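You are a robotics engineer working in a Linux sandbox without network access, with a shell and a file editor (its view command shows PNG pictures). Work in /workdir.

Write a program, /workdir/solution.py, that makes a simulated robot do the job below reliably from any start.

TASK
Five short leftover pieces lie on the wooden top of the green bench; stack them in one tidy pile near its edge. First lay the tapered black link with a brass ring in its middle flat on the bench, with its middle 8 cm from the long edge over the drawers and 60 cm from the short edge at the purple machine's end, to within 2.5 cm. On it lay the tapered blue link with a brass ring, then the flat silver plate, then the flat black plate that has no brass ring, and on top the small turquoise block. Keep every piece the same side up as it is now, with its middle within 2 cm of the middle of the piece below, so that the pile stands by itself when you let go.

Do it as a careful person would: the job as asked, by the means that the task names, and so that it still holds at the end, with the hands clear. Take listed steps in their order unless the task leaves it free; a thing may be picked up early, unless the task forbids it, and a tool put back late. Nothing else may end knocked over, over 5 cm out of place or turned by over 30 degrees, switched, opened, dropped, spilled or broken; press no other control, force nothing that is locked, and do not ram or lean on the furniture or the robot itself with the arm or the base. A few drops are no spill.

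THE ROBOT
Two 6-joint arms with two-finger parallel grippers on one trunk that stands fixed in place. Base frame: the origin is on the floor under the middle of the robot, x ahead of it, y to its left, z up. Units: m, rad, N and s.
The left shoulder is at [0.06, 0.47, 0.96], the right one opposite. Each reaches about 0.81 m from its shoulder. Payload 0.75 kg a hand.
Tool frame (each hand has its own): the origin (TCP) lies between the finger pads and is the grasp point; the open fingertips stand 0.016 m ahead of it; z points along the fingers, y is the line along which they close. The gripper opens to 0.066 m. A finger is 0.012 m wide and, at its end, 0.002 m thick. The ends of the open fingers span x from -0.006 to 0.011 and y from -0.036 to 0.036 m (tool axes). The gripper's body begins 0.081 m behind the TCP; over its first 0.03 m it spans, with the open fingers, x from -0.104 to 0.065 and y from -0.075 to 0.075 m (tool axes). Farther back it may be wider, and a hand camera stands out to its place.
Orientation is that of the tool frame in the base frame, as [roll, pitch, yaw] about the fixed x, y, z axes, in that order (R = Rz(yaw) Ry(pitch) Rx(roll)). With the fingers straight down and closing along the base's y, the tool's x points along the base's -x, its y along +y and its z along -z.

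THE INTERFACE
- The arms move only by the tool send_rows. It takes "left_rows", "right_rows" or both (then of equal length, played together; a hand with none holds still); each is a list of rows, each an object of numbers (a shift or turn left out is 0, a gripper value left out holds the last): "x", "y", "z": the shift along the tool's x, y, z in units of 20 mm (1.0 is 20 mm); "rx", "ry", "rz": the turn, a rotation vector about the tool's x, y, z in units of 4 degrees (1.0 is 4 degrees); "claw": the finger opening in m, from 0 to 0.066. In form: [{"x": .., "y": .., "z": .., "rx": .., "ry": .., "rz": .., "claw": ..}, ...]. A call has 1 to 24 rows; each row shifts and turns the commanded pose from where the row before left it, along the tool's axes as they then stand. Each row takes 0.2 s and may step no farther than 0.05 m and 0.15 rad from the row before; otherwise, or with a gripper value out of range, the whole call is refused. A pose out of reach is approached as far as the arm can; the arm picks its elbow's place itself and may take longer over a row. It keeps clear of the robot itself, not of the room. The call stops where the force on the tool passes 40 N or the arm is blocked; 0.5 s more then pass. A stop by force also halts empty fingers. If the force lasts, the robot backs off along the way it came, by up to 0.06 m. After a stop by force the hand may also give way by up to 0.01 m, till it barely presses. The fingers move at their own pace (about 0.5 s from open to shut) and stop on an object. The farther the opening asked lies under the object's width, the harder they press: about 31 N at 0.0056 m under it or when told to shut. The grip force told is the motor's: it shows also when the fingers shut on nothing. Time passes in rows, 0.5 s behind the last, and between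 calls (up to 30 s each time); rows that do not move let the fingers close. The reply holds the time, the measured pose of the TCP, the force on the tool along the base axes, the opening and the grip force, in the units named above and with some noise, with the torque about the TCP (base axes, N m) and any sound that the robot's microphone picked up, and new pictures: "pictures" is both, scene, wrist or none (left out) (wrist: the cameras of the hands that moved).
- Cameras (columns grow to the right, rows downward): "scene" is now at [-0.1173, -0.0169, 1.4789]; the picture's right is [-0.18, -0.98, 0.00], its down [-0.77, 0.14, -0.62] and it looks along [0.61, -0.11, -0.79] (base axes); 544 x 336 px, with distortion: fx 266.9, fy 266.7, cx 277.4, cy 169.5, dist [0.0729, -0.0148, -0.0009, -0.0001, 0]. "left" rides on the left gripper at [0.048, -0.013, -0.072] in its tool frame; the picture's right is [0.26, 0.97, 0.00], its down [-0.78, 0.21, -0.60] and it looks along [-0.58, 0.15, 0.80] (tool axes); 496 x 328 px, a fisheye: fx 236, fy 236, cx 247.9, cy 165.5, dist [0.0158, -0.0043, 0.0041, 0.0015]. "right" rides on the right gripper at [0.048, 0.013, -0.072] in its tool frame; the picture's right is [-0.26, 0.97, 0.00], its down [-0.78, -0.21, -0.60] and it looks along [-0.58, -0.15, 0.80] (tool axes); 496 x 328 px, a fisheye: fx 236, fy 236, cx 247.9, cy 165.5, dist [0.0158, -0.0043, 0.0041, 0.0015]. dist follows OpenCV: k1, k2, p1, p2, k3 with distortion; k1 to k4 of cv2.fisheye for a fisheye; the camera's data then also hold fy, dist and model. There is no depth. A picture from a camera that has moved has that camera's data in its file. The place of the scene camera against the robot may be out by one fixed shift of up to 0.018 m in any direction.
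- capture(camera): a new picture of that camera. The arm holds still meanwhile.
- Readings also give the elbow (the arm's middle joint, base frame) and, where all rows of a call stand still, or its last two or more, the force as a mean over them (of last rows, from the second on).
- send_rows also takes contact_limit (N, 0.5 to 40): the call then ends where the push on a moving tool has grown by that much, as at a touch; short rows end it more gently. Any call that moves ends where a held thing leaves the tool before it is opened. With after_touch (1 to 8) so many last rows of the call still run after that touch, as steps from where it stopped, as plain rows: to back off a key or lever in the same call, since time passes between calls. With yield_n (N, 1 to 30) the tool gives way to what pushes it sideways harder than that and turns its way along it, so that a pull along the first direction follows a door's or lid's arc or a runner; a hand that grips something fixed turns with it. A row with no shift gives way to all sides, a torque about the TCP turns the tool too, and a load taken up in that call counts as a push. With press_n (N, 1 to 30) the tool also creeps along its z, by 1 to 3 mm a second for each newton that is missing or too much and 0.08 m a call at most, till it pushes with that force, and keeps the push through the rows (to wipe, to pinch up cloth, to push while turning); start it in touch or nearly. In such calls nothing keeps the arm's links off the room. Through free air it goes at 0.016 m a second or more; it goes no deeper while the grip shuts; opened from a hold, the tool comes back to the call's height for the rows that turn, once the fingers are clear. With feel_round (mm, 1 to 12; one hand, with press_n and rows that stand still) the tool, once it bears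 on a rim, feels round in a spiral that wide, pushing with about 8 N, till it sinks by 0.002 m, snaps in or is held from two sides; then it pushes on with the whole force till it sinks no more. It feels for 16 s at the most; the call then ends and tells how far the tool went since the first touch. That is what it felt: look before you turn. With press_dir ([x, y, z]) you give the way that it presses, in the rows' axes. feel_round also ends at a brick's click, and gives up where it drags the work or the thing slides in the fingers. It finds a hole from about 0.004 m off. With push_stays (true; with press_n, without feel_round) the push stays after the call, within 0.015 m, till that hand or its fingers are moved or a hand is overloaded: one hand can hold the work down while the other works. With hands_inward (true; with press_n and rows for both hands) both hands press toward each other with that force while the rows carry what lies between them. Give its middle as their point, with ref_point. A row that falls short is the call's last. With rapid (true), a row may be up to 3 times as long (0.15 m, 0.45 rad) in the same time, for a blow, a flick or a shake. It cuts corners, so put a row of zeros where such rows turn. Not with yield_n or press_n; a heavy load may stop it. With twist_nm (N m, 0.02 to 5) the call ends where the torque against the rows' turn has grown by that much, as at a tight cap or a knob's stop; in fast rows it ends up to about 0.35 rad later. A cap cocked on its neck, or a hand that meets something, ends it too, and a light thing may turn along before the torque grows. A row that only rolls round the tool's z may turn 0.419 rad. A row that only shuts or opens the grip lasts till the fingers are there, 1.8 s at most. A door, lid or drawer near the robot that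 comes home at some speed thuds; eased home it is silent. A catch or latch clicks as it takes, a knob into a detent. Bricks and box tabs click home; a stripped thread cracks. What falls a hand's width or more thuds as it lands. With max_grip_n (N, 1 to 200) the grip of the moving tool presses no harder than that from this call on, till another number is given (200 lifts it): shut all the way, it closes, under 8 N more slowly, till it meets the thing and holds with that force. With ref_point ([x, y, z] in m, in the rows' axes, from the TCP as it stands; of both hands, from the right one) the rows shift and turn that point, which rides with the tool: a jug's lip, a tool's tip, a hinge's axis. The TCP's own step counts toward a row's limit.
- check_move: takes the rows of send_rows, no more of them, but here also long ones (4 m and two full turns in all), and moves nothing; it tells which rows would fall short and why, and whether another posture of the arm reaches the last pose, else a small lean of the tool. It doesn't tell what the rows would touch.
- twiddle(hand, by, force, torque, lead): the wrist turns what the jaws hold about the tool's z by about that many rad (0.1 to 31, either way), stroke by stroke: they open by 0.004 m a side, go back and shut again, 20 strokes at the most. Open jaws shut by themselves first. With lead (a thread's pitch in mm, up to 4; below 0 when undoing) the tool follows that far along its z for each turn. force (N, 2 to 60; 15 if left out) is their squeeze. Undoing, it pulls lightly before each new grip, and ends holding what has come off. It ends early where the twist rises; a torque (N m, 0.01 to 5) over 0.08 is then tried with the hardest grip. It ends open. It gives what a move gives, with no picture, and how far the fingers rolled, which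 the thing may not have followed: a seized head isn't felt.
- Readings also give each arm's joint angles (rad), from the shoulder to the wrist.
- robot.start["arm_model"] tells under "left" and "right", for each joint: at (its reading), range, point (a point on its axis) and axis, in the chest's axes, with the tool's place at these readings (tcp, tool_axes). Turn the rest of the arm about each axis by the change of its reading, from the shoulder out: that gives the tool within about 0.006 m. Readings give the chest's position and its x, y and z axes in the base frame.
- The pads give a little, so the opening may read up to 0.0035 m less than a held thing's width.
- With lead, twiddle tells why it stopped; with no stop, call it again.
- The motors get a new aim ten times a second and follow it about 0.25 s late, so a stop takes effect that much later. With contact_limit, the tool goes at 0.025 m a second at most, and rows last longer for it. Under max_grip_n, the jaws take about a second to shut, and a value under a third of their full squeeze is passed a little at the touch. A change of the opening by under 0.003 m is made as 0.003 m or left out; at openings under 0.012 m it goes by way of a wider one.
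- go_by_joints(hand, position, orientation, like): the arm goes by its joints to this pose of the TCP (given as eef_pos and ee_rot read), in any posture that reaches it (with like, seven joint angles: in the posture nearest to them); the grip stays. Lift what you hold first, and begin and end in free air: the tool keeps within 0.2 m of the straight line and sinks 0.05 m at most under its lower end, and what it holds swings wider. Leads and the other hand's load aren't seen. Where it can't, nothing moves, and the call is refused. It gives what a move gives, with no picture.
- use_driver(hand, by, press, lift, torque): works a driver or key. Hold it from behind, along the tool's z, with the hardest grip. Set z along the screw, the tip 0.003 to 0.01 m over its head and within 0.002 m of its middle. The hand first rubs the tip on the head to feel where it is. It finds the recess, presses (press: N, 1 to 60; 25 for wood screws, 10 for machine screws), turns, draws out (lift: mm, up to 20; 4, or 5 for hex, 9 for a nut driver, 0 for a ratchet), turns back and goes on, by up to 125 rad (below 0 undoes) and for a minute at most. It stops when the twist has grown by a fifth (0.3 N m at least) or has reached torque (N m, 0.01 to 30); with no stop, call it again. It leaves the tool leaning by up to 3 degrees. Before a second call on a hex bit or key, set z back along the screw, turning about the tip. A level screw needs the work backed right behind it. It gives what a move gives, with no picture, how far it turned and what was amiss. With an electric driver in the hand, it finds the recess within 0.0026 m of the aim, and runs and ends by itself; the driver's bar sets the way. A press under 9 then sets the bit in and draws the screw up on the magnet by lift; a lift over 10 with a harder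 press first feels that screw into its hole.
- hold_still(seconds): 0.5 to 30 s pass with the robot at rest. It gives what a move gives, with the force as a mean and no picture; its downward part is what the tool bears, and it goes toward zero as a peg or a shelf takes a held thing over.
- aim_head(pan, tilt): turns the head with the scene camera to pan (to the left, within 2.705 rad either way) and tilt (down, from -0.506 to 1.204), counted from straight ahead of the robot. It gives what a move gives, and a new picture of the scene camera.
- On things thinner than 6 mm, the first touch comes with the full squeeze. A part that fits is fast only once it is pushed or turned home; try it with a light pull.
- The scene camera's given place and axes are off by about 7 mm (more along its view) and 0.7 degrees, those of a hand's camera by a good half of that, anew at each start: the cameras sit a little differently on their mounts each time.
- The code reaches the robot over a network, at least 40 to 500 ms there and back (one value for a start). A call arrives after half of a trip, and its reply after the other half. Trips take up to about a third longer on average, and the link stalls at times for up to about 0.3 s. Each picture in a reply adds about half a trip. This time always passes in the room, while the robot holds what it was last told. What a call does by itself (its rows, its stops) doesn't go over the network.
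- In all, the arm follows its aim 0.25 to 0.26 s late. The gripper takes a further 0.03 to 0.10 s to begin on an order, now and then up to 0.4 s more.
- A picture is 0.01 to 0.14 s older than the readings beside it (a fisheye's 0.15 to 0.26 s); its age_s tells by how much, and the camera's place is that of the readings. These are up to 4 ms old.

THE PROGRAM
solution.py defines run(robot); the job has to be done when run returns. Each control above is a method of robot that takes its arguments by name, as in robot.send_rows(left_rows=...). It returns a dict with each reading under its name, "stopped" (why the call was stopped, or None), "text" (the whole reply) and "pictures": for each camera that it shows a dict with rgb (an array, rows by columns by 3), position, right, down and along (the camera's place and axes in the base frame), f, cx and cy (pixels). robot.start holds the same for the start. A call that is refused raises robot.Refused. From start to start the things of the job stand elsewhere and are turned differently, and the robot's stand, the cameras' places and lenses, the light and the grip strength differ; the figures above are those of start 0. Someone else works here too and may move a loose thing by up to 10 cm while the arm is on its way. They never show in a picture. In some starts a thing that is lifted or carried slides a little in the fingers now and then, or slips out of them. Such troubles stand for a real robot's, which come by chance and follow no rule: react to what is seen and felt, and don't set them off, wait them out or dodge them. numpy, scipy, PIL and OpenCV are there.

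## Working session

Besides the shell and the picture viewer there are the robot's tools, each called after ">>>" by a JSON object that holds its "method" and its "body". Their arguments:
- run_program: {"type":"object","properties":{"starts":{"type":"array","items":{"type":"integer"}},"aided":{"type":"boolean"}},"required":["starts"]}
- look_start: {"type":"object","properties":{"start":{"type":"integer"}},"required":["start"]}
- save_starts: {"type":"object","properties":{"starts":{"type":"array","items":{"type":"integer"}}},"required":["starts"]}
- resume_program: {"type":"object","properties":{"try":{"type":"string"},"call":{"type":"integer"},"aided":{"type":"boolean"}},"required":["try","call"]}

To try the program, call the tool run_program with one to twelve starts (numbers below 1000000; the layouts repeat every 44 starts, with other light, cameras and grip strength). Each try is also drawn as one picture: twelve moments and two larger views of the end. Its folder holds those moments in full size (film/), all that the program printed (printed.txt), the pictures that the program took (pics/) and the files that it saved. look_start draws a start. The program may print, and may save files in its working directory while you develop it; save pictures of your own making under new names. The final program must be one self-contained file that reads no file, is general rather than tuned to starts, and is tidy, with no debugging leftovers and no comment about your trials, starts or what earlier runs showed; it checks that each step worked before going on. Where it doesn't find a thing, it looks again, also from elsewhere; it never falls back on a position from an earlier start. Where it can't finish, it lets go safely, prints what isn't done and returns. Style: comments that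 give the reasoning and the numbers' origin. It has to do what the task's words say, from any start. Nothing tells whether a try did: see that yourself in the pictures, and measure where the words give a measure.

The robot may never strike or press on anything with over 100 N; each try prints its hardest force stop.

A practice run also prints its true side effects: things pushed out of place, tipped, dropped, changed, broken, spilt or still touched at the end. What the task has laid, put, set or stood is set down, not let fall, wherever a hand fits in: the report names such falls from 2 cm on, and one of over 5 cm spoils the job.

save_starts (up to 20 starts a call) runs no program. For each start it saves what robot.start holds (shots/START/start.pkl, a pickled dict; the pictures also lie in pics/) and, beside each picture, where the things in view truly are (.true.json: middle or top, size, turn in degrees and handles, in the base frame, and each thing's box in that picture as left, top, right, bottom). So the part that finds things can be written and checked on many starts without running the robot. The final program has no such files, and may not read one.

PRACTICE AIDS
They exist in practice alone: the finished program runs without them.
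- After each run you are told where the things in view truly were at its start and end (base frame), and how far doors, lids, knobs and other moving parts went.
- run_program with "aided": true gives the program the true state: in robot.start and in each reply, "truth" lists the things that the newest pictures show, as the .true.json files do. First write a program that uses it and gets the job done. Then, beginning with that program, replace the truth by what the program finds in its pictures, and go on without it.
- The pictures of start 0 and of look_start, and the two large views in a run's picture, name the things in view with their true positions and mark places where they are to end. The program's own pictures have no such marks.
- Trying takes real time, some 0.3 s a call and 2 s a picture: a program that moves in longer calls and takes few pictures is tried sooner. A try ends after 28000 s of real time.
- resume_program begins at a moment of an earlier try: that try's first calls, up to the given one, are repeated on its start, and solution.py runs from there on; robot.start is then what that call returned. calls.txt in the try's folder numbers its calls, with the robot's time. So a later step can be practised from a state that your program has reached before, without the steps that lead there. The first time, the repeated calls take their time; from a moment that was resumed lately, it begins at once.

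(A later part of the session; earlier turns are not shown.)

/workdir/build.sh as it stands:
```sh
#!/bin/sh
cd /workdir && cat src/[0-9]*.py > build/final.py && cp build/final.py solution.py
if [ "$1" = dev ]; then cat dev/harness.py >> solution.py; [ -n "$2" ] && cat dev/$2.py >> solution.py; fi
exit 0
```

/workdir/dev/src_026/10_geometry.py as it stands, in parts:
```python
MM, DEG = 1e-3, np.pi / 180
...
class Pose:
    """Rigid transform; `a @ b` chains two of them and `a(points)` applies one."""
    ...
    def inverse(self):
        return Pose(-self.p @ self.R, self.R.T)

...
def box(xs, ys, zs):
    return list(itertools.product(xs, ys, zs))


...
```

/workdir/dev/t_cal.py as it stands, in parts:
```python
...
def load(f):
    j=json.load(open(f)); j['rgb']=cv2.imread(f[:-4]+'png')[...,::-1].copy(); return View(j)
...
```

```bash
cd /workdir; cat src/60_plan.py; ls runs/026_start479/pics | grep png | tail -30; cat dev/snap.py
```

```text
# ---------------------------------------------------------------- planning

# `hold` is the tool's pose in the piece's frame.  The open fingers come down `aside` off the
# piece's middle line, and `skew` degrees off square to it.
Grasp = namedtuple("Grasp", "arm hold opening aside skew cost")
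DIP = 12 * MM           # how far friction may let a moving hand sink under its path
CARRY = 30 * MM         # covers that dip and a slide in the fingers, yet keeps a slip's fall short
DETOUR = 8.0            # cost of a stop on the way; costs of about 1 are mild drawbacks


def grasps(arm, solid, skews=(0,), asides=(0,)):
    """Grips across the piece's width.

    Leaning the hand along the piece adds up to 13 cm of reach; beyond 40 degrees the gripper's
    body would meet the bench.  A positive lean raises the camera, which then sees better.
    """
    _, width, height = solid.size
    leans = (-45, -40, -35, -30, -22, -12, 0, 12, 22, 30, 35, 40)
    for flip, lean, skew, aside in itertools.product((0, 180), leans, skews, asides):
        turn = rot_z((flip + skew) * DEG) @ rot_y(lean * DEG) @ FINGERS_DOWN
        # The tips' lower corner ends a fifth of the piece's height, 2.5 mm or more, over its base.
        low = max(height / 5, 2.5 * MM) + TIP_HALF_WIDTH * abs(np.sin(lean * DEG))
        # The stretch of the pads that lies beside the piece is centred on it.
        pad = (height - low) / 2 / np.cos(lean * DEG)
        hold = Pose(UP * (height + low) / 2 - (TIP_AHEAD - pad) * turn[:, 2], turn)
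        opening = WIDE_OPEN if skew else width + 20 * MM
        cost = (1.5 if lean > 0 else 2.5) * (lean / 40) ** 2 + 4 * (skew / 30) ** 2
        yield Grasp(arm, hold, opening, aside * MM * turn[:, 1], skew, cost + abs(aside) / 20)


def presses(arm, solid):
    """Ways to set the fingertips on the piece's top, on either side of its hole."""
    for yaw, lean in itertools.product(range(0, 360, 30), (-40, -30, 0, 12, 22, 30, 40)):
        turn = rot_z(yaw * DEG) @ rot_y(lean * DEG) @ FINGERS_DOWN
        tips = UP * (solid.size[2] + TIP_HALF_WIDTH * abs(np.sin(lean * DEG)))
        yield Grasp(arm, Pose(tips - TIP_AHEAD * turn[:, 2], turn), 16 * MM, np.zeros(3), 0,
                    (3 if lean > 0 else 5) * (lean / 40) ** 2)


def backed(hand, height):
    """The tool drawn back along its fingers till it is so much higher."""
    return hand.shifted(height * hand.R[:, 2] / hand.R[2, 2])


def hand_parts(hand, opening):
    return [(solid, hand @ pose) for solid, pose in fingers(opening)] \
        + [(solid, hand) for solid in BODY]


def gap(parts, obstacles):
    """Least distance between two sets of (solid, pose), up to 3 cm; negative if they overlap."""
    points = np.vstack([pose(solid.points) for solid, pose in parts])
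    least = 30 * MM
    low, high = points.min(0) - least, points.max(0) + least
    for solid, pose in obstacles:
        corners = pose(solid.corners)
        if (corners.min(0) < high).all() and (corners.max(0) > low).all():
            theirs = pose(solid.points)
            least = min(least, solid.distance(pose.inverse()(points)).min(),
                        *(part.distance(at.inverse()(theirs)).min() for part, at in parts))
    return least


def strain(arm, hand):
    """Cost of a pose for the joints: it grows near a straight elbow and near their ends."""
    joints = arm.joints_for(hand.shifted(15 * MM * UP))
    elbow = joints[2] + min(arm.camera.state[2], 0)
    if elbow < STRAIGHTEST + 0.08 or leeway(joints) < 0.04:
        return np.inf
    return 6 * ramp(elbow, 0.8, 0.33) ** 2 + 3 * ramp(leeway(joints), 0.36, 0.04) ** 2


def cheapest(options, extra):
    """The best (cost, item), where extra(item) adds to the cost and is slow to work out."""
    best = np.inf, None
    for cost, item in sorted(options, key=lambda option: option[0]):
        if cost >= best[0]:
            break
        cost += extra(item)
        if cost < best[0]:
            best = cost, item
    return best


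class Planner:
    """Ways to take one piece to a goal: straight there, or by a stop where it is gripped anew.

    A stop serves to change hands, or to bring in a piece that only a skewed grip can reach.
    Without a goal the piece is only put out of the way.
    """

    def __init__(self, world, arms, piece, goal):
        self.arms, self.piece, self.goal = arms, piece, goal
        self.obstacles = world.obstacles(but=piece)

    def crowding(self, grasp, place, gripping=False):
        """Cost of the open hand's nearness to other things, the piece itself and the bench."""
        hand = place @ grasp.hold.shifted(grasp.aside * gripping)
        parts = hand_parts(hand, grasp.opening)
        jaws, body = parts[:-len(BODY)], parts[-len(BODY):]
        body += hand_parts(backed(hand, 40 * MM), grasp.opening)        # on its way in and out
        straddled = [(self.piece.solid, place)] if grasp.opening > self.piece.solid.size[1] else []
        rooms = np.array([gap(jaws, self.obstacles), gap(jaws, straddled),
                          gap(body, self.obstacles + [(BENCH, Pose())])])
        if gripping and grasp.skew:     # the fingers swing the piece square, and shift it by 1 cm
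            swung = self.piece.solid, place @ flat((0, 0, 0), grasp.skew * DEG)
            rooms[0] = min(rooms[0], gap([swung], self.obstacles) - 10 * MM)
        if gripping and min(pose(solid.corners)[:, 2].min() for solid, pose in jaws) < 0:
            return np.inf               # at a tilted piece, a finger would meet the bench first
        tight = ramp(rooms, np.array([10, 9, 16]) * MM, np.array([1, 1, 2]) * MM)
        return np.inf if tight.max() == 1 else tight ** 2 @ (9, 4, 6)

    @cached_property
    def ends(self):
        """The goal either way round; none if the piece itself has no room there."""
        above = self.goal.shifted(3 * MM * UP)
        level = [(solid, pose) for solid, pose in self.obstacles
                 if pose(solid.corners)[:, 2].max() > above.p[2]]
        if gap([(self.piece.solid, above)], level) < 3 * MM:
            return []
        return [self.goal, self.goal @ flat((0, 0, 0), np.pi)]

    @cached_property
    def stops(self):
        """Free places on the bench, off the pile's site, with the cost of going on from each."""
        finals = [(grasp.cost + strain(arm, end @ grasp.hold) + self.crowding(grasp, end), grasp)
                  for arm in self.arms for grasp in grasps(arm, self.piece.solid)
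                  for end in (self.ends if self.goal else [])]
        finals = [final for final in finals if np.isfinite(final[0])]
        stops = []
        for x, y, yaw in itertools.product((0.08, 0.12, 0.16, 0.22), np.arange(0.3, 1.0, 0.05),
                                           (0, 45, 90, 135)):
            place = flat((x, y, 0), yaw * DEG)
            if gap([(self.piece.solid, place)], self.obstacles + [(LINK, GOAL)]) < 30 * MM:
                continue
            cost = 0.0
            if self.goal:
                cost = cheapest([(final + strain(grasp.arm, place @ grasp.hold), grasp)
                                 for final, grasp in finals],
                                lambda grasp: self.crowding(grasp, place))[0]
            if np.isfinite(cost):
                cost += DETOUR + 4 * place.apart(GOAL)
                stops += [(cost, place), (cost, place @ flat((0, 0, 0), np.pi))]
        return stops

    def _reach(self, grasp, start, places):
        """The best of these (cost, place) for a piece that is held by this grasp at start."""
        def extra(place):
            cost = self.crowding(grasp, place)
            return cost if np.isfinite(cost) and self.route(grasp, start, place) else np.inf

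        return cheapest([(cost + strain(grasp.arm, place @ grasp.hold) + 3 * place.apart(start)
                          + 2 * (self._turn(grasp, start, place) / np.pi) ** 2, place)
                         for cost, place in places], extra)

    def onward(self, grasp, start):
        """The cost of the rest of the way, and the next place for the piece."""
        best = np.inf, None
        if self.goal and not grasp.skew:
            best = self._reach(grasp, start, [(0.0, end) for end in self.ends])
        if best[0] > DETOUR:
            best = min(best, self._reach(grasp, start, self.stops), key=lambda option: option[0])
        return best

    def choose(self):
        """The best grasp on the piece as it lies, or None."""
        start = self.piece.pose

        def extra(grasp):
            cost = self.crowding(grasp, start, gripping=True)
            return cost + self.onward(grasp, start)[0] if np.isfinite(cost) else cost

        options = [grasp for arm in self.arms for grasp in itertools.chain(
            grasps(arm, self.piece.solid, asides=(-7, -4, 0, 4, 7)),
            grasps(arm, self.piece.solid, skews=(-40, -34, -27, -20, -10, 10, 20, 27, 34, 40)))]
        return cheapest(self._priced(options), extra)[1]

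    def _priced(self, options):
        """These grasps with their costs at the piece, where each failure of a like one counts."""
        def cost(grasp):
            hand = self.grip_pose(grasp)
            failures = sum(arm is grasp.arm and np.linalg.norm(hand.minus(tried)[3:]) < 20 * DEG
                           for arm, tried in self.piece.failures())
            return grasp.cost + strain(grasp.arm, hand) + 4 * failures

        return [(cost(grasp), grasp) for grasp in options]

    def room(self, place):
        return gap([(self.piece.solid, place)], self.obstacles)

    def cramped(self, grasp):
        """Whether the fingers would come within about 6 mm of a close neighbour."""
        place = self.piece.pose
        return self.room(place) < 25 * MM and self.crowding(grasp, place, gripping=True) > 2

    def difficulty(self, place):
        """How badly the piece would lie there: by its best square grip, its room and its way.

        Where no grip is at hand, the way to the pile still leads towards both arms.
        """
        grip = cheapest([(grasp.cost + strain(arm, place @ grasp.hold), grasp)
                         for arm in self.arms for grasp in grasps(arm, self.piece.solid)],
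                        lambda grasp: self.crowding(grasp, place, gripping=True))[0]
        return min(grip, 12) + 150 * (30 * MM - self.room(place)) + 30 * place.apart(GOAL)

    def slide(self):
        """A way to press on the piece and a shift to where it lies better; None if none."""
        if self.piece.under:
            return None
        start, slides = self.piece.pose, []
        now, least = self.difficulty(start), min(self.room(start), 10 * MM) - MM
        options = self._priced(press for arm in self.arms
                               for press in presses(arm, self.piece.solid))
        for way, length in itertools.product(range(0, 360, 30), (0.025, 0.04, 0.06, 0.09)):
            shift = rot_z(way * DEG) @ (length, 0, 0)
            path = [start.shifted(shift * share) for share in np.linspace(0, 1, 5)]
            # Its middle stays 4 cm inside the bench, and it comes no nearer to anything on the way.
            if path[-1].p[0] < 0.04 or min(map(self.room, path)) < least:
                continue
            # The soft arm may leave it a quarter short.  Asking for a gain rules out going round.
            after = np.mean([self.difficulty(place) for place in path[-2:]])
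            if after < now - 0.5:
                cost, press = cheapest(
                    [(cost + strain(press.arm, path[-1] @ press.hold), press)
                     for cost, press in options if np.isfinite(cost)],
                    lambda press: max(self.crowding(press, place) for place in path[::2]))
                slides.append((cost + after + 50 * length, (press, shift)))
        return cheapest(slides, lambda slide: 0)[1]

    def grip_pose(self, grasp):
        return self.piece.pose @ grasp.hold.shifted(grasp.aside)

    def hover(self, grasp):
        """A pose behind the grip that is clear of things by more than the arm may be off."""
        hands = [grasp.arm.reachable(backed(self.grip_pose(grasp), height))
                 for height in np.arange(0.08, 0.17, 0.02)]
        return max(hands, key=lambda hand: gap(hand_parts(hand, grasp.opening), self.obstacles))

    @staticmethod
    def _turn(grasp, start, end):
        """The piece's turn between two places, the way round that waist and tool roll can go."""
        change = grasp.arm.joints_for(end @ grasp.hold) - grasp.arm.joints_for(start @ grasp.hold)
        rolled = change[0] - change[5]
        return rolled + wrap(end.yaw - start.yaw - rolled)

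    def route(self, grasp, start, end, bow=0.0):
        """Tool poses that carry the piece level and low from over start to over end, or None.

        Halfway, the route lies `bow` to the left of the straight line.
        """
        arm, turn, length = grasp.arm, self._turn(grasp, start, end), end.apart(start)
        shares = np.linspace(0, 1, 2 + int(max((length + abs(bow)) / 0.02, abs(turn) / 0.1)))
        way = end.p - start.p
        places = start.p + np.outer(shares, way) \
            + np.outer(np.sin(np.pi * shares), np.cross(UP, way) * bow / max(length, MM))
        for low in CARRY + np.array([0, 10, 25, 50]) * MM:
            # It climbs late, but is over a pile's top from 12 cm before it.
            places[:, 2] = np.maximum(low, np.maximum(
                (start.p[2] + CARRY) * ramp(shares * length, 0.3, 0.12),
                (end.p[2] + CARRY) * ramp((1 - shares) * length, 0.3, 0.12)))
            hands = [flat(place, start.yaw + turn * share) @ grasp.hold
                     for place, share in zip(places, shares)]
            path = np.array([arm.joints_for(hand) for hand in hands])
            if np.abs(np.diff(path, axis=0)).max() > 0.5 or leeway(path) <= 0:
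                return None
            if all(self._clear(grasp, arm.hand(joints).shifted(-DIP * UP)) for joints in path):
                return hands
        return None

    def hazard(self, place):
        """Cost of a slip here: on another's edge a piece tumbles over, at the bench's it falls."""
        room = gap([(self.piece.solid, flat(place.p * (1, 1, 0), place.yaw))], self.obstacles)
        return ramp(room, 10 * MM, -5 * MM) + 2 * ramp(place.p[0], 0.06, 0.01)

    def safest_route(self, grasp, start, end):
        """The route that keeps most to the bare bench, without being long or hard on the arm."""
        def cost(hands):
            return sum(self.hazard(grasp.arm.reachable(hand) @ grasp.hold.inverse())
                       + 0.1 + 0.05 * min(strain(grasp.arm, hand), 8) for hand in hands)

        routes = [self.route(grasp, start, end, bow) for bow in np.arange(-120, 121, 20) * MM
                  if abs(bow) <= 0.6 * end.apart(start)]
        return min(filter(None, routes), key=cost, default=None)

    def _clear(self, grasp, hand):
        """Whether the hand and its load pass here, with the load's middle over the bench."""
        load = hand @ grasp.hold.inverse()
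        parts = [(self.piece.solid, load)] + hand_parts(hand, self.piece.solid.size[1])
        return load.p[0] > 0 and gap(parts, self.obstacles) > 8 * MM


155_right.png
158_right.png
168_right.png
171_right.png
174_right.png
181_right.png
184_right.png
192_scene.png
199_left.png
201_left.png
204_left.png
208_left.png
212_left.png
215_left.png
224_left.png
228_left.png
233_scene.png
238_right.png
240_right.png
248_right.png
254_scene.png
260_right.png
263_right.png
269_right.png
278_right.png
281_right.png
285_right.png
290_right.png
293_right.png
298_scene.png
import pickle,glob,json; from dbg import *
np.set_printoptions(precision=1,suppress=True,linewidth=200)
class Fake: start=pickle.load(open('/workdir/shots/0/start.pkl','rb'))
_P={}
def picture(run,told):
    if run not in _P: _P[run]=[(f,json.load(open(f))) for f in sorted(glob.glob(f'/workdir/runs/{run}/pics/*.json')) if 'true' not in f]
    return _P[run]
def snaps(run):
    S=pickle.load(open(f'/workdir/runs/{run}/log.pkl','rb'))[1]; P=picture(run,None); i=0; last=None
    for s in S:
        if not (last and last['call']==s['call'] and np.allclose(last['told'],s['told'],atol=1e-7)):
            ks=[k for k in list(range(i+1,len(P)))+list(range(i,-1,-1)) if np.abs(np.array(P[k][1]['position'])-s['told']).max()<1e-6]
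            i=ks[0]
        s['file'],s['json']=P[i]; last=s
    return S
def restore(s):
    j=dict(s['json']); j['rgb']=cv2.imread(s['file'][:-4]+'png')[...,::-1].copy(); v=View(j)
    w=World(None); w.guess=Pose(*s['guess']); w.told=v.told; names={p.name:p for p in w.pieces}
    for p,r in zip(w.pieces,s['pieces']):
        if r:
            p.solid=LINK_TURNED if r[3] else p.solid; p.body=Body(p.solid,Pose(r[0],r[1])); p.body.cov=r[2]; p.under=names.get(r[4]); p.sure=True
    w.clutter=[(Solid(c*1e3,8),Pose()) for c in s.get('clutter',[])]
    arm=None; cam=w.head
    if s['arm']:
        a=s['arm']; arm=Arm(Fake,a['side']); arm.joints=a['joints']; arm.mount=Pose(*a['mount']); arm.stand=Pose(*a['stand']); arm.opening=a['opening']; cam=arm.camera
        v.cover(fingers(arm.opening),arm.mount)
        if a['load']:
            n,t,p,R=a['load']; arm.load=Body(LINK_TURNED if t else names[n].solid,Pose(p,R)); arm.name=n; v.cover([(arm.load.solid,arm.load.pose)],arm.mount)
    cam.state,cam.cov=s['state'],s['cov']
    return w,v,cam,arm
KIND={'black link':'rocker link','blue link':'rocker link','silver plate':'brake adapter','black plate':'brake adapter','turquoise block':'hose block'}
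def err(s,name,solid,pose):
    c=[np.array(t['centre'])-s['frame'] for t in s['truth'] or [] if t['name']==KIND[name]]
    if not c: return None
    mid=pose((0,0,solid.size[2]/2)); d=min((mid-t for t in c),key=np.linalg.norm)
    return d*1e3 if np.linalg.norm(d)<.1 else None
if __name__=='__main__':
    ims=[]
    for a in sys.argv[1:]:
        run,c=a.split(':'); s=[s for s in snaps(run) if s['call']==int(c)][0]; w,v,cam,arm=restore(s); p0=cam.pose
        seen=w.track(v,cam); print(a,[p.name for p in seen],cam.pose.minus(p0)*[1e3,1e3,1e3,57,57,57])
        th=[(p.solid,p.pose) for p in w.lying()]
        ims.append(drawfit(v,cam.pose,[(p.solid,p.pose) for p in seen]+[(BENCH,Pose())],1.6,FIXTURES+th))
    while len(ims)%2: ims.append(ims[0]*0)
    cv2.imwrite('pics/a.png',np.vstack([np.hstack(ims[i:i+2]) for i in range(0,len(ims),2)])[...,::-1])
```

```bash
cd /workdir; cat > dev/sheet.py <<'E'
import sys,cv2,numpy as np,glob
run=sys.argv[1]; ims=[]
for n in sys.argv[2:]:
    f=glob.glob(f'/workdir/runs/{run}/pics/{int(n):03d}_*.png')[0]; im=cv2.imread(f)
    if 'scene' in f:
        im=cv2.resize(im[100:260,150:392],(496,328),interpolation=cv2.INTER_CUBIC)
    cv2.putText(im,f.split('/')[-1],(4,14),0,.5,(0,255,255),1); ims.append(im)
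while len(ims)%3: ims.append(ims[0]*0)
cv2.imwrite('/workdir/pics/a.png',np.vstack([np.hstack(ims[i:i+3]) for i in range(0,len(ims),3)]))
E
python dev/sheet.py 026_start479 192 212 215 224 228 233 254 281 285 290 293 298
```

```text
(no output)
```

View /workdir/pics/a.png

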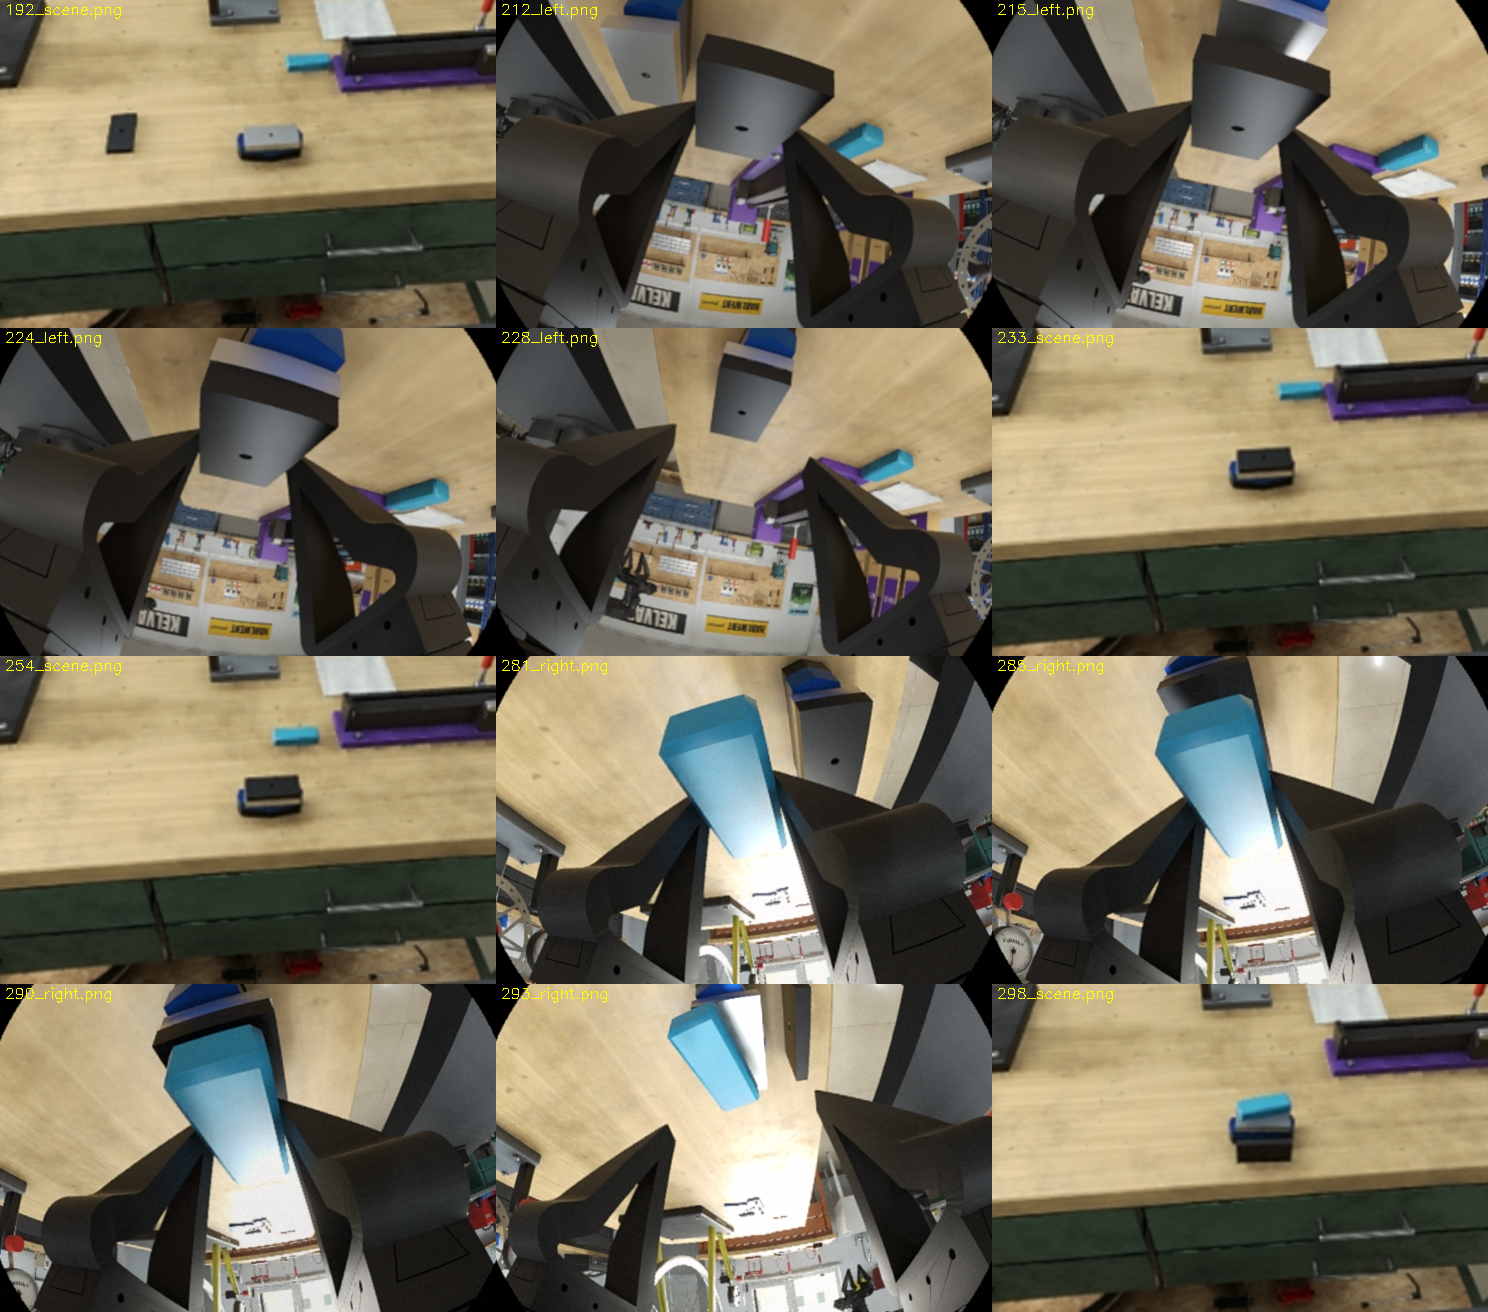

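```bash
cd /workdir; python - <<'E'
import cv2,numpy as np,json
ims=[cv2.resize(cv2.imread(f'runs/026_start479/pics/{n}_right.png')[:230,100:400],None,fx=2.5,fy=2.5,interpolation=cv2.INTER_CUBIC) for n in (278,285,290,293)]
ims=[(255*(im/255.)**.6).astype(np.uint8) for im in ims]
cv2.imwrite('pics/a.png',np.vstack([np.hstack(ims[:2]),np.hstack(ims[2:])]))
for n in (269,278,281,285,290,293):
    j=json.load(open(f'runs/026_start479/pics/{n}_right.json')); print(n,np.round(j['position'],4),np.round(j['along'],3),np.round(j['right'],3))
E
cat dev/harness.py; head -5 runs/026_start479/calls.txt
```

```text
269 [ 0.5431 -0.1601  0.973 ] [ 0.598  0.605 -0.526] [-0.669  0.738  0.088]
278 [ 0.5385 -0.1619  1.0053] [ 0.594  0.6   -0.536] [-0.667  0.74   0.088]
281 [ 0.4788 -0.1552  1.049 ] [ 0.12   0.832 -0.542] [-0.973  0.207  0.103]
285 [ 0.423  -0.1239  1.0474] [ 0.119  0.826 -0.55 ] [-0.971  0.213  0.109]
290 [ 0.4276 -0.1238  1.0173] [ 0.107  0.86  -0.499] [-0.974  0.191  0.122]
293 [ 0.429  -0.1456  1.0727] [ 0.1    0.86  -0.499] [-0.976  0.183  0.119]


# ================================================================ practice harness (not part of the final program)
import pickle as _pickle, time as _time, traceback as _tb
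_LINES, _CALLS, _T = [], [], {'pieces': {}, 'frame': None, 'job': None, 'call': 0}
_KIND = {'black link': 'rocker link', 'blue link': 'rocker link', 'silver plate': 'brake adapter',
         'black plate': 'brake adapter', 'turquoise block': 'hose block'}
def _f(a, k=1e3, d=1): return '[' + ' '.join('%.*f' % (d, x * k) for x in np.ravel(a)) + ']'
def _log(*a): _LINES.append('%3d %s' % (len(_CALLS), ' '.join(map(str, a))))
def _truth(r):
    _T['now'] = []
    for t in r.get('truth') or []:
        if t['name'] == 'wheel bench': _T['frame'] = np.array([t['centre'][0] - .344, t['centre'][1] - .8, .9])
    for t in r.get('truth') or []:
        if t['name'] in _KIND.values(): _T['now'].append(t)
def _err(name, solid, pose):
    c = [t for t in _T.get('now', []) if t['name'] == _KIND[name]]
    if not c or _T['frame'] is None: return ''
    mid = pose((0, 0, solid.size[2] / 2))
    t = min(c, key=lambda t: np.linalg.norm(np.array(t['centre']) - _T['frame'] - mid))
    d = mid - (np.array(t['centre']) - _T['frame'])
    if np.linalg.norm(d) > .12: return ''
    dy = wrap(pose.yaw + np.pi * (solid is LINK_TURNED) - t['yaw'] * DEG, 2 * np.pi if solid in TURNED else np.pi)
    return ' err%s %.1f%s' % (_f(d), dy / DEG, ' TILT%s' % t['tilt'] if t.get('tilt') else '')
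_SENDS, _SNAPS = [], []
class _Robot:
    def __init__(s, robot): s._r, s.start, s.Refused = robot, robot.start, robot.Refused; _truth(robot.start)
    def __getattr__(s, name):
        def call(**k):
            try: r = getattr(s._r, name)(**k)
            except s.Refused as e:
                _CALLS.append(name); _log('REFUSED', name, e); raise
            _CALLS.append(name)
            if r.get('pictures'): _truth(r)
            if r.get('stopped'): _log('STOPPED', r['stopped'][:400])
            extra = [l for l in r['text'].split('\n') if l.strip() and not l.startswith(('t:', 'left_', 'right_', 'chest', 'head'))]
            if extra and extra[0][:40] not in _T.setdefault('texts', set()) or r.get('sound'):
                _T['texts'].add(extra[0][:40]); _log('TEXT', ' / '.join(extra)[:200], r.get('sound'))
            return r
        return call
def _wrap(cls, name, after=None, before=None):
    f = getattr(cls, name)
    def g(*a, **k):
        if before: before(*a, **k)
        try: r = f(*a, **k)
        except Setback as e:
            if not getattr(e, 'logged', 0): _log('SETBACK in', name, e); e.logged = 1
            raise
        if after: after(r, *a, **k)
        return r
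    setattr(cls, name, staticmethod(g) if isinstance(cls.__dict__[name], staticmethod) else g)
def _short(p): return p.name[:3] + p.name.split()[1][0]
def _pieces(w, seen=None):
    return ' | '.join('%s%s %.0f%s%s' % (_short(p), _f(p.pose.p, d=0), p.pose.yaw / DEG, '^' * bool(p.under), _err(p.name, p.solid, p.pose))
                      for p in w.lying() if seen is None or p in seen)
def _snap(w, view, camera, arm):
    _SNAPS.append(dict(call=len(_CALLS), told=view.told.p, state=camera.state, cov=camera.cov, truth=_T.get('now'), frame=_T['frame'],
        guess=(w.guess.p, w.guess.R), arm=arm and dict(side=arm.side, joints=arm.joints, mount=(arm.mount.p, arm.mount.R), stand=(arm.stand.p, arm.stand.R), opening=arm.opening,
            load=arm.load and (_T['piece'].name, arm.load.solid is LINK_TURNED, arm.load.pose.p, arm.load.pose.R)),
        clutter=[s.corners for s, _ in w.clutter],
        pieces=[p.body and (p.pose.p, p.pose.R, p.body.cov, p.solid is LINK_TURNED, p.under and p.under.name) for p in w.pieces]))
def _arm_of(camera): return next((a for a in _T['job'].arms if a.camera is camera), None)
def _track_before(w, view, camera, only=None):
    arm = _arm_of(camera); _snap(w, view, camera, arm); _T['strains'] = []; _T['scores'] = []
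    if only: _SNAPS[-1]['only'] = only.name; _log('RETRY', only.name)
    if arm: _T['h0'] = arm.hand()
def _load(arm):
    L = arm.hand() @ arm.load.pose
    return ' LOAD%s tilt%s%s' % (_f(L.p), _f(L.R[2, :2], 1 / DEG), _err(_T['piece'].name, arm.load.solid, L))
def _track_after(r, w, view, camera, only=None):
    arm = _arm_of(camera)
    if not arm:
        _log('head strain' + 's' * int(_T['strains'][-1] > 15), _f(_T['strains'][-1:], 1, 0), 'sc', '[' + ' '.join(_T['scores']) + ']', 'su', _f(_T['support'], 100, 0), [_short(p) for p in w.uncovered() if p not in r])
        return
    h = arm.hand(); s = 'look %s hand%s moved%s%s strain%s' % (arm.side[0], _f(h.p, d=0), _f(h.minus(_T['h0'])[:3]), _f(h.minus(_T['h0'])[3:], 1 / DEG), _f(_T['strains'][-1:], 1, 0))
    _log(s, 'sc' + '[' + ' '.join(_T['scores']) + ']', 'su' + _f(_T['support'], 100, 0), _load(arm) if arm.load else '', '::', _pieces(w, r))
_wrap(Job, '__init__', lambda r, job, robot: _T.update(job=job))
_wrap(EdgeFit, '__init__', lambda r, fit, *a: (_T.setdefault('strains', []).append(fit.camera_strain), _T.update(support=list(fit.support.values()))))
_match = match
def match(*a, **k):
    r = _match(*a, **k); _T.setdefault('scores', []).append('%.0f/%.0f' % (r.contrast * 100, r.shown * 100)); return r
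_wrap(World, 'track', _track_after, _track_before)
_wrap(Job, 'gauge_load', lambda r, arm, view: _log('  load su', _f(_T['support'], 100, 0), 'state', _f(arm.load.state[:3]), _f(arm.load.state[3:], 1 / DEG), 'open %.1f' % (arm.opening * 1e3), _load(arm)))
_wrap(World, 'survey', lambda r, w, *a: _log('SURVEY', _pieces(w), ('MISSING %s' % [p.name for p in w.missing()]) * bool(w.missing()), 'clutter', len(w.clutter)))
_wrap(World, 'search', lambda r, w, view, camera, piece, *a: r and piece.body and _log('STRAY' if w.upon(piece) or piece.under else 'FOUND', piece.name, _f(piece.pose.p), _f(r.pose.p)))
def _pick_before(job, pl, g, shift=None):
    _T['piece'] = pl.piece; h = pl.grip_pose(g)
    _log('PICK' if shift is None else 'SLIDE' + _f(shift), pl.piece.name, g.arm.side, 'lean %.0f skew %d aside %.0f' % (np.arcsin(h.R[2, 0]) / DEG, g.skew, np.linalg.norm(g.aside) * 1e3), 'q', _f(g.arm.joints_for(h), 1, 2))
_wrap(Job, 'pick', None, _pick_before)
_wrap(Job, 'slide', None, _pick_before)
_wrap(Job, 'put', None, lambda job, pl, g: _log('PUT skew', g.skew))
_wrap(Job, 'carry', lambda r, job, pl, g, place: _log('  carried to', _f(place.p, d=0), '%.0f' % (place.yaw / DEG)))
_wrap(Arm, 'settle', lambda r, arm, hand, *a: _log('  settle n%d first' % len(_T['misses']), _T['misses'][0], 'miss', _f(arm.hand().minus(hand)[:3]), 'lag', _f(arm.extra_lag[:, 1:3], d=0)), lambda *a: _T.update(misses=[]))
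_wrap(Arm, 'line', lambda r, arm, hand, *a, **k: _T.setdefault('misses', []).append(_f(arm.hand().minus(hand)[:3], d=0)))
_wrap(Arm, 'touch_down', lambda r, arm, hand: _log('  touch miss', _f(arm.hand().minus(hand)[:3]), 'F', arm.reply[arm.side + '_contact_force']))
_wrap(Arm, 'grip', lambda r, arm, o: _log('  grip %.0f -> %.1f' % (o * 1e3, arm.opening * 1e3), 'hand', _f(arm.hand().p)))
_wrap(Arm, 'calibrate', lambda r, arm: _log('mount', arm.side, _f(arm.mount.p - _T['m0'].p)), lambda arm: _T.update(m0=arm.mount))
_wrap(Arm, '_send', lambda r, arm, commands, *a, **k: _SENDS[-1].update(after=arm.joints, F=arm.reply[arm.side + '_contact_force']),
      lambda arm, commands, *a, **k: _SENDS.append(dict(call=len(_CALLS), side=arm.side, before=arm.joints, command=arm.command, path=np.array(commands), load=bool(arm.load), z=arm.hand().p[2])))
_run = run
def run(robot):
    t0 = _time.process_time()
    try: _run(_Robot(robot))
    except Exception: _log(_tb.format_exc()); raise
    finally:
        _log('cpu %.0f' % (_time.process_time() - t0))
        open('log.txt', 'w').write('\n'.join(_LINES) + '\n')
        _pickle.dump((_SENDS, _SNAPS), open('log.pkl', 'wb'))
def _fallen_before(w, view, camera, piece):
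    _snap(w, view, camera, _arm_of(camera)); _SNAPS[-1]['fallen'] = piece.name; _T['scores'] = []
_wrap(World, 'find_fallen', lambda r, w, view, camera, piece: _log('FALLEN', piece.name, 'sure' * piece.sure, 'sc', ' '.join(_T['scores']), 'tilt', _f(piece.pose.R[2, :2], 1 / DEG), _pieces(w, [piece])), _fallen_before)
1 1.2 s send_rows
2 5.2 s send_rows
3 10.6 s send_rows
4 11.7 s send_rows
5 12.5 s go_by_joints
```

View /workdir/pics/a.png

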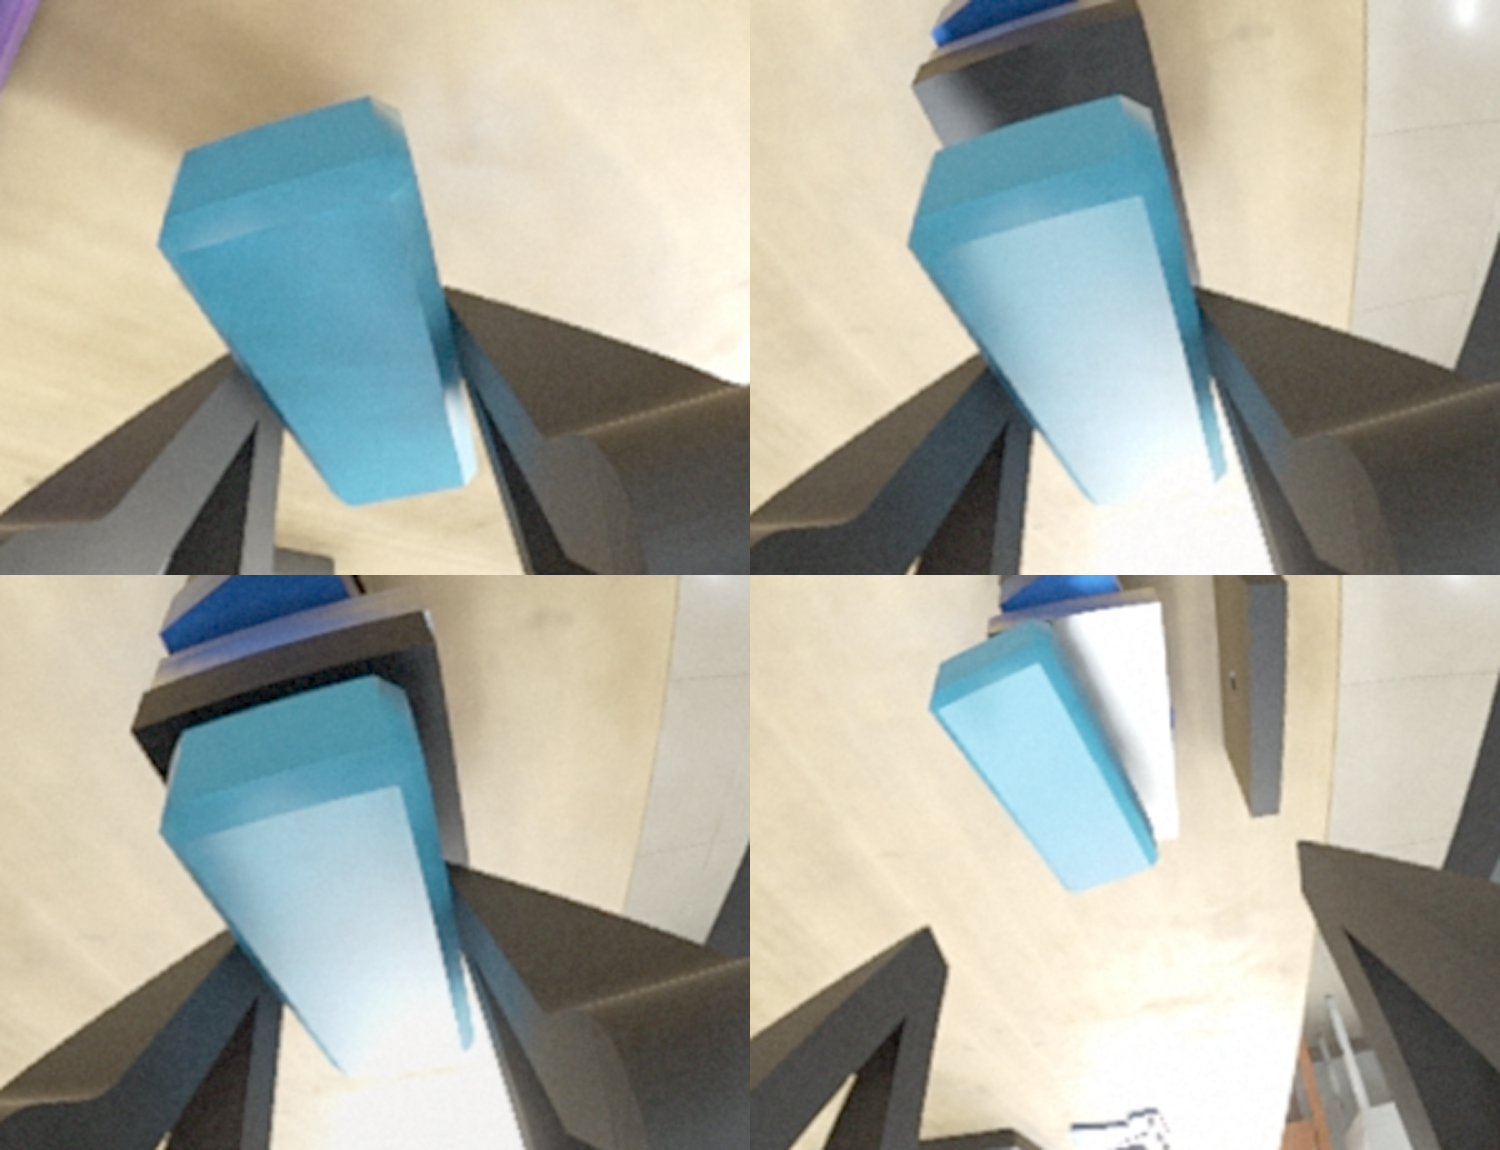

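```bash
cd /workdir; cat > solution.py <<'E'
import numpy as np
def show(tag,r):
    print(tag,r['t'],r['right_eef_pos'],r['right_ee_rot'],r['right_contact_force'],r['right_opening'],r.get('sound'))
    for t in r.get('truth') or []:
        if t['name'] in('brake adapter','hose block'): print('    ',t['name'],np.round(t['centre'],4),t.get('yaw'),t.get('tilt'))
def run(robot):
    show('start',robot.start)
    r=robot.send_rows(right_rows=[{'claw':0.05},{},{}],pictures='wrist'); show('open',r)
    r=robot.send_rows(right_rows=[{},{}],pictures='wrist'); show('wait',r)
    for i in range(3):
        r=robot.send_rows(right_rows=[{'z':-.4},{'z':-.4},{},{}],pictures='wrist'); show('back',r)
E
```

```text
(no output)
```

>>> {"method": "resume_program", "body": {"try": "026_start479", "call": 251, "aided": true}}

```text
start 479: the program ran to its end; ended at 491 s after 5 calls; force stops 0; side effects: none; picture: runs/027_start479/film.png
truly, at the start (base frame, m): rocker link middle [0.508, -0.103, 0.908], turned 90.0 degrees; wheel bench middle [0.694, 0.15, 0.45], turned -90.0 degrees; rocker link middle [0.417, 0.139, 0.908], turned 90.0 degrees; brake adapter middle [0.522, -0.329, 0.905], turned 90.0 degrees; brake adapter middle [0.493, 0.181, 0.905], turned -180.0 degrees; hose block middle [0.639, -0.135, 0.91], turned 90.0 degrees; spoke clamp jaw middle [0.572, -0.43, 0.965], slid to 0.0 (shut 0.0, open 0.034); spoke clamp lever middle [0.64, -0.43, 1.002], turned to 0.0 degrees (shut 0.0, open 60.0)
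truly, at the end (base frame, m): rocker link middle [0.433, -0.048, 0.908], turned 90.0 degrees; wheel bench middle [0.694, 0.15, 0.45], turned -90.0 degrees; rocker link middle [0.435, -0.048, 0.924], turned 90.0 degrees; brake adapter middle [0.441, -0.049, 0.937], turned 90.0 degrees; brake adapter middle [0.441, -0.052, 0.947], turned 88.0 degrees; hose block middle [0.441, -0.052, 0.962], turned 89.0 degrees; red spoke key middle [0.45, 0.65, 0.904], turned -70.0 degrees; rotor feeler middle [0.764, 0.025, 0.995], slid to 0.0 (shut 0.0, open 0.02); wheel bench upper right drawer middle [0.591, -0.214, 0.714], slid to 0.0 (shut 0.0, open 0.38); gauge needle middle [0.772, 0.045, 1.07], turned to 135.0 degrees (shut 0.0, open 270.0); rag middle [0.78, -0.247, 0.903], its own corners [[0.849, -0.317, 0.906], [0.851, -0.179, 0.905], [0.712, -0.176, 0.903], [0.71, -0.315, 0.904]], 100% lying open; rim feeler middle [0.638, 0.73, 1.09], slid to 0.0 (shut 0.0, open 0.02); spoke clamp lever middle [0.64, -0.43, 1.002], turned to 0.0 degrees (shut 0.0, open 60.0); rotor on the gauge middle [0.847, -0.033, 1.05], turned to 0.0 degrees (shut 0.0, open 360.0); spoke tension meter middle [0.532, 0.45, 0.91], turned -90.0 degrees
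truly, parts that move: spoke clamp jaw slides from 0 (shut) to 34 (open) mm: 0 at the start, 0 to 0 on the way, 0 at the end; spoke clamp lever turns from 0 (shut) to 60 (open) degrees: 0 at the start, 0 to 0 on the way, 0 at the end; rim feeler slides from 0 (shut) to 20 (open) mm: 0 at the start, 0 to 0 on the way, 0 at the end; spoke threader crank turns from 0 (shut) to 360 (open) degrees: 0 at the start, 0 to 0 on the way, 0 at the end; rotor feeler slides from 0 (shut) to 20 (open) mm: 0 at the start, 0 to 0 on the way, 0 at the end; gauge needle turns from 0 (shut) to 270 (open) degrees: 135 at the start, 135 to 135 on the way, 135 at the end; rotor on the gauge turns from 0 (shut) to 360 (open) degrees: 0 at the start, 0 to 0 on the way, 0 at the end; wheel bench upper right drawer slides from 0 (shut) to 380 (open) mm: 0 at the start, 0 to 0 on the way, 0 at the end
start 483.3 [0.4362, -0.0494, 0.9708] [3.121, 0.423, -1.536] [5.0, 4.7, 12.1] 0.029 None
     brake adapter [ 0.434 -0.048  0.937] 90.0 1
     brake adapter [ 0.435 -0.049  0.947] 90.0 1
     hose block [ 0.435 -0.049  0.962] 90.0 1
open 485.2 [0.436, -0.0493, 0.9713] [3.121, 0.423, -1.534] [-7.0, -6.1, -3.1] 0.0499 None
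     brake adapter [ 0.441 -0.048  0.937] 90.0 0
     brake adapter [ 0.442 -0.049  0.947] 90.0 0
     hose block [ 0.442 -0.049  0.962] 91.0 0
wait 486.2 [0.4361, -0.0495, 0.9713] [3.123, 0.423, -1.534] [-6.0, -4.7, -3.3] 0.0499 None
     brake adapter [ 0.441 -0.048  0.937] 90.0 0
     brake adapter [ 0.442 -0.049  0.947] 90.0 0
     hose block [ 0.442 -0.049  0.962] 91.0 0
back 487.7 [0.4345, -0.0537, 0.9714] [3.105, 0.408, -1.534] [-4.2, -2.3, -2.3] 0.0499 None
     brake adapter [ 0.441 -0.049  0.937] 90.0 0
     brake adapter [ 0.441 -0.051  0.947] 89.0 0
     hose block [ 0.441 -0.051  0.962] 89.0 0
back 489.1 [0.4365, -0.0627, 0.9741] [3.084, 0.391, -1.545] [-3.3, -1.9, -6.7] 0.0499 None
     brake adapter [ 0.441 -0.049  0.937] 90.0 0
     brake adapter [ 0.441 -0.052  0.947] 88.0 0
     hose block [ 0.441 -0.052  0.962] 89.0 0
back 490.6 [0.4375, -0.0689, 0.9833] [3.075, 0.384, -1.551] [0.5, 1.1, -8.0] 0.0499 None
     brake adapter [ 0.441 -0.049  0.937] 90.0 0
     brake adapter [ 0.441 -0.052  0.947] 88.0 0
     hose block [ 0.441 -0.052  0.962] 89.0 0
```

```bash
cd /workdir; ./build.sh; export PYTHONPATH=$PYTHONPATH:dev; cat > dev/t_tips.py <<'E'
from snap import *
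import collections
R=collections.defaultdict(list)
for f in sorted(glob.glob('runs/0*/log.pkl')):
    if int(f[5:8])<int(sys.argv[1]): continue
    try: S=pickle.load(open(f,'rb'))[1]
    except Exception: continue
    last=None
    for s in S:
        a=s['arm']
        if a and a['load']:
            n,t,p,Rm=a['load']; hold=Pose(p,Rm).inverse()
            tips=hold(np.array(box((-5,5),(-16,16),[16]))*MM)
            R[n].append((tips[:,2].min()*1e3,f[5:-8],s['call']))
for n,v in R.items():
    z=np.array([x[0] for x in v]); print(n,len(z),np.percentile(z,[0,2,10,50,90,98,100]))
print(sorted(R['turquoise block'])[:12])
E
python dev/t_tips.py 16; ls runs/*/log.pkl | wc -l
```

```text
black link 111 [-0.2  1.1  1.5  3.3  5.2  6.4  8. ]
blue link 123 [0.6 1.3 2.  3.3 5.3 7.6 8.2]
silver plate 122 [-0.7 -0.1  0.6  2.2  3.7  5.   7.3]
black plate 128 [-0.8  0.   1.   2.3  4.1  6.4  6.7]
turquoise block 110 [0.3 1.1 3.  4.  5.8 7.8 8.3]
[(np.float64(0.3498473849546345), '019_start185', 221), (np.float64(0.36022343485987013), '019_start185', 218), (np.float64(1.0966609143678203), '017_start97', 227), (np.float64(1.1319031052596067), '017_start97', 224), (np.float64(1.898608965945233), '019_start181', 272), (np.float64(2.0466144183993435), '017_start142', 191), (np.float64(2.1033578459103524), '017_start142', 194), (np.float64(2.1957130141112904), '016_start100', 185), (np.float64(2.2032908681592875), '019_start181', 269), (np.float64(2.8587241930258505), '017_start89', 205), (np.float64(2.9442366576405004), '025_start39', 359), (np.float64(3.009632056437464), '017_start102', 281)]
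97
```

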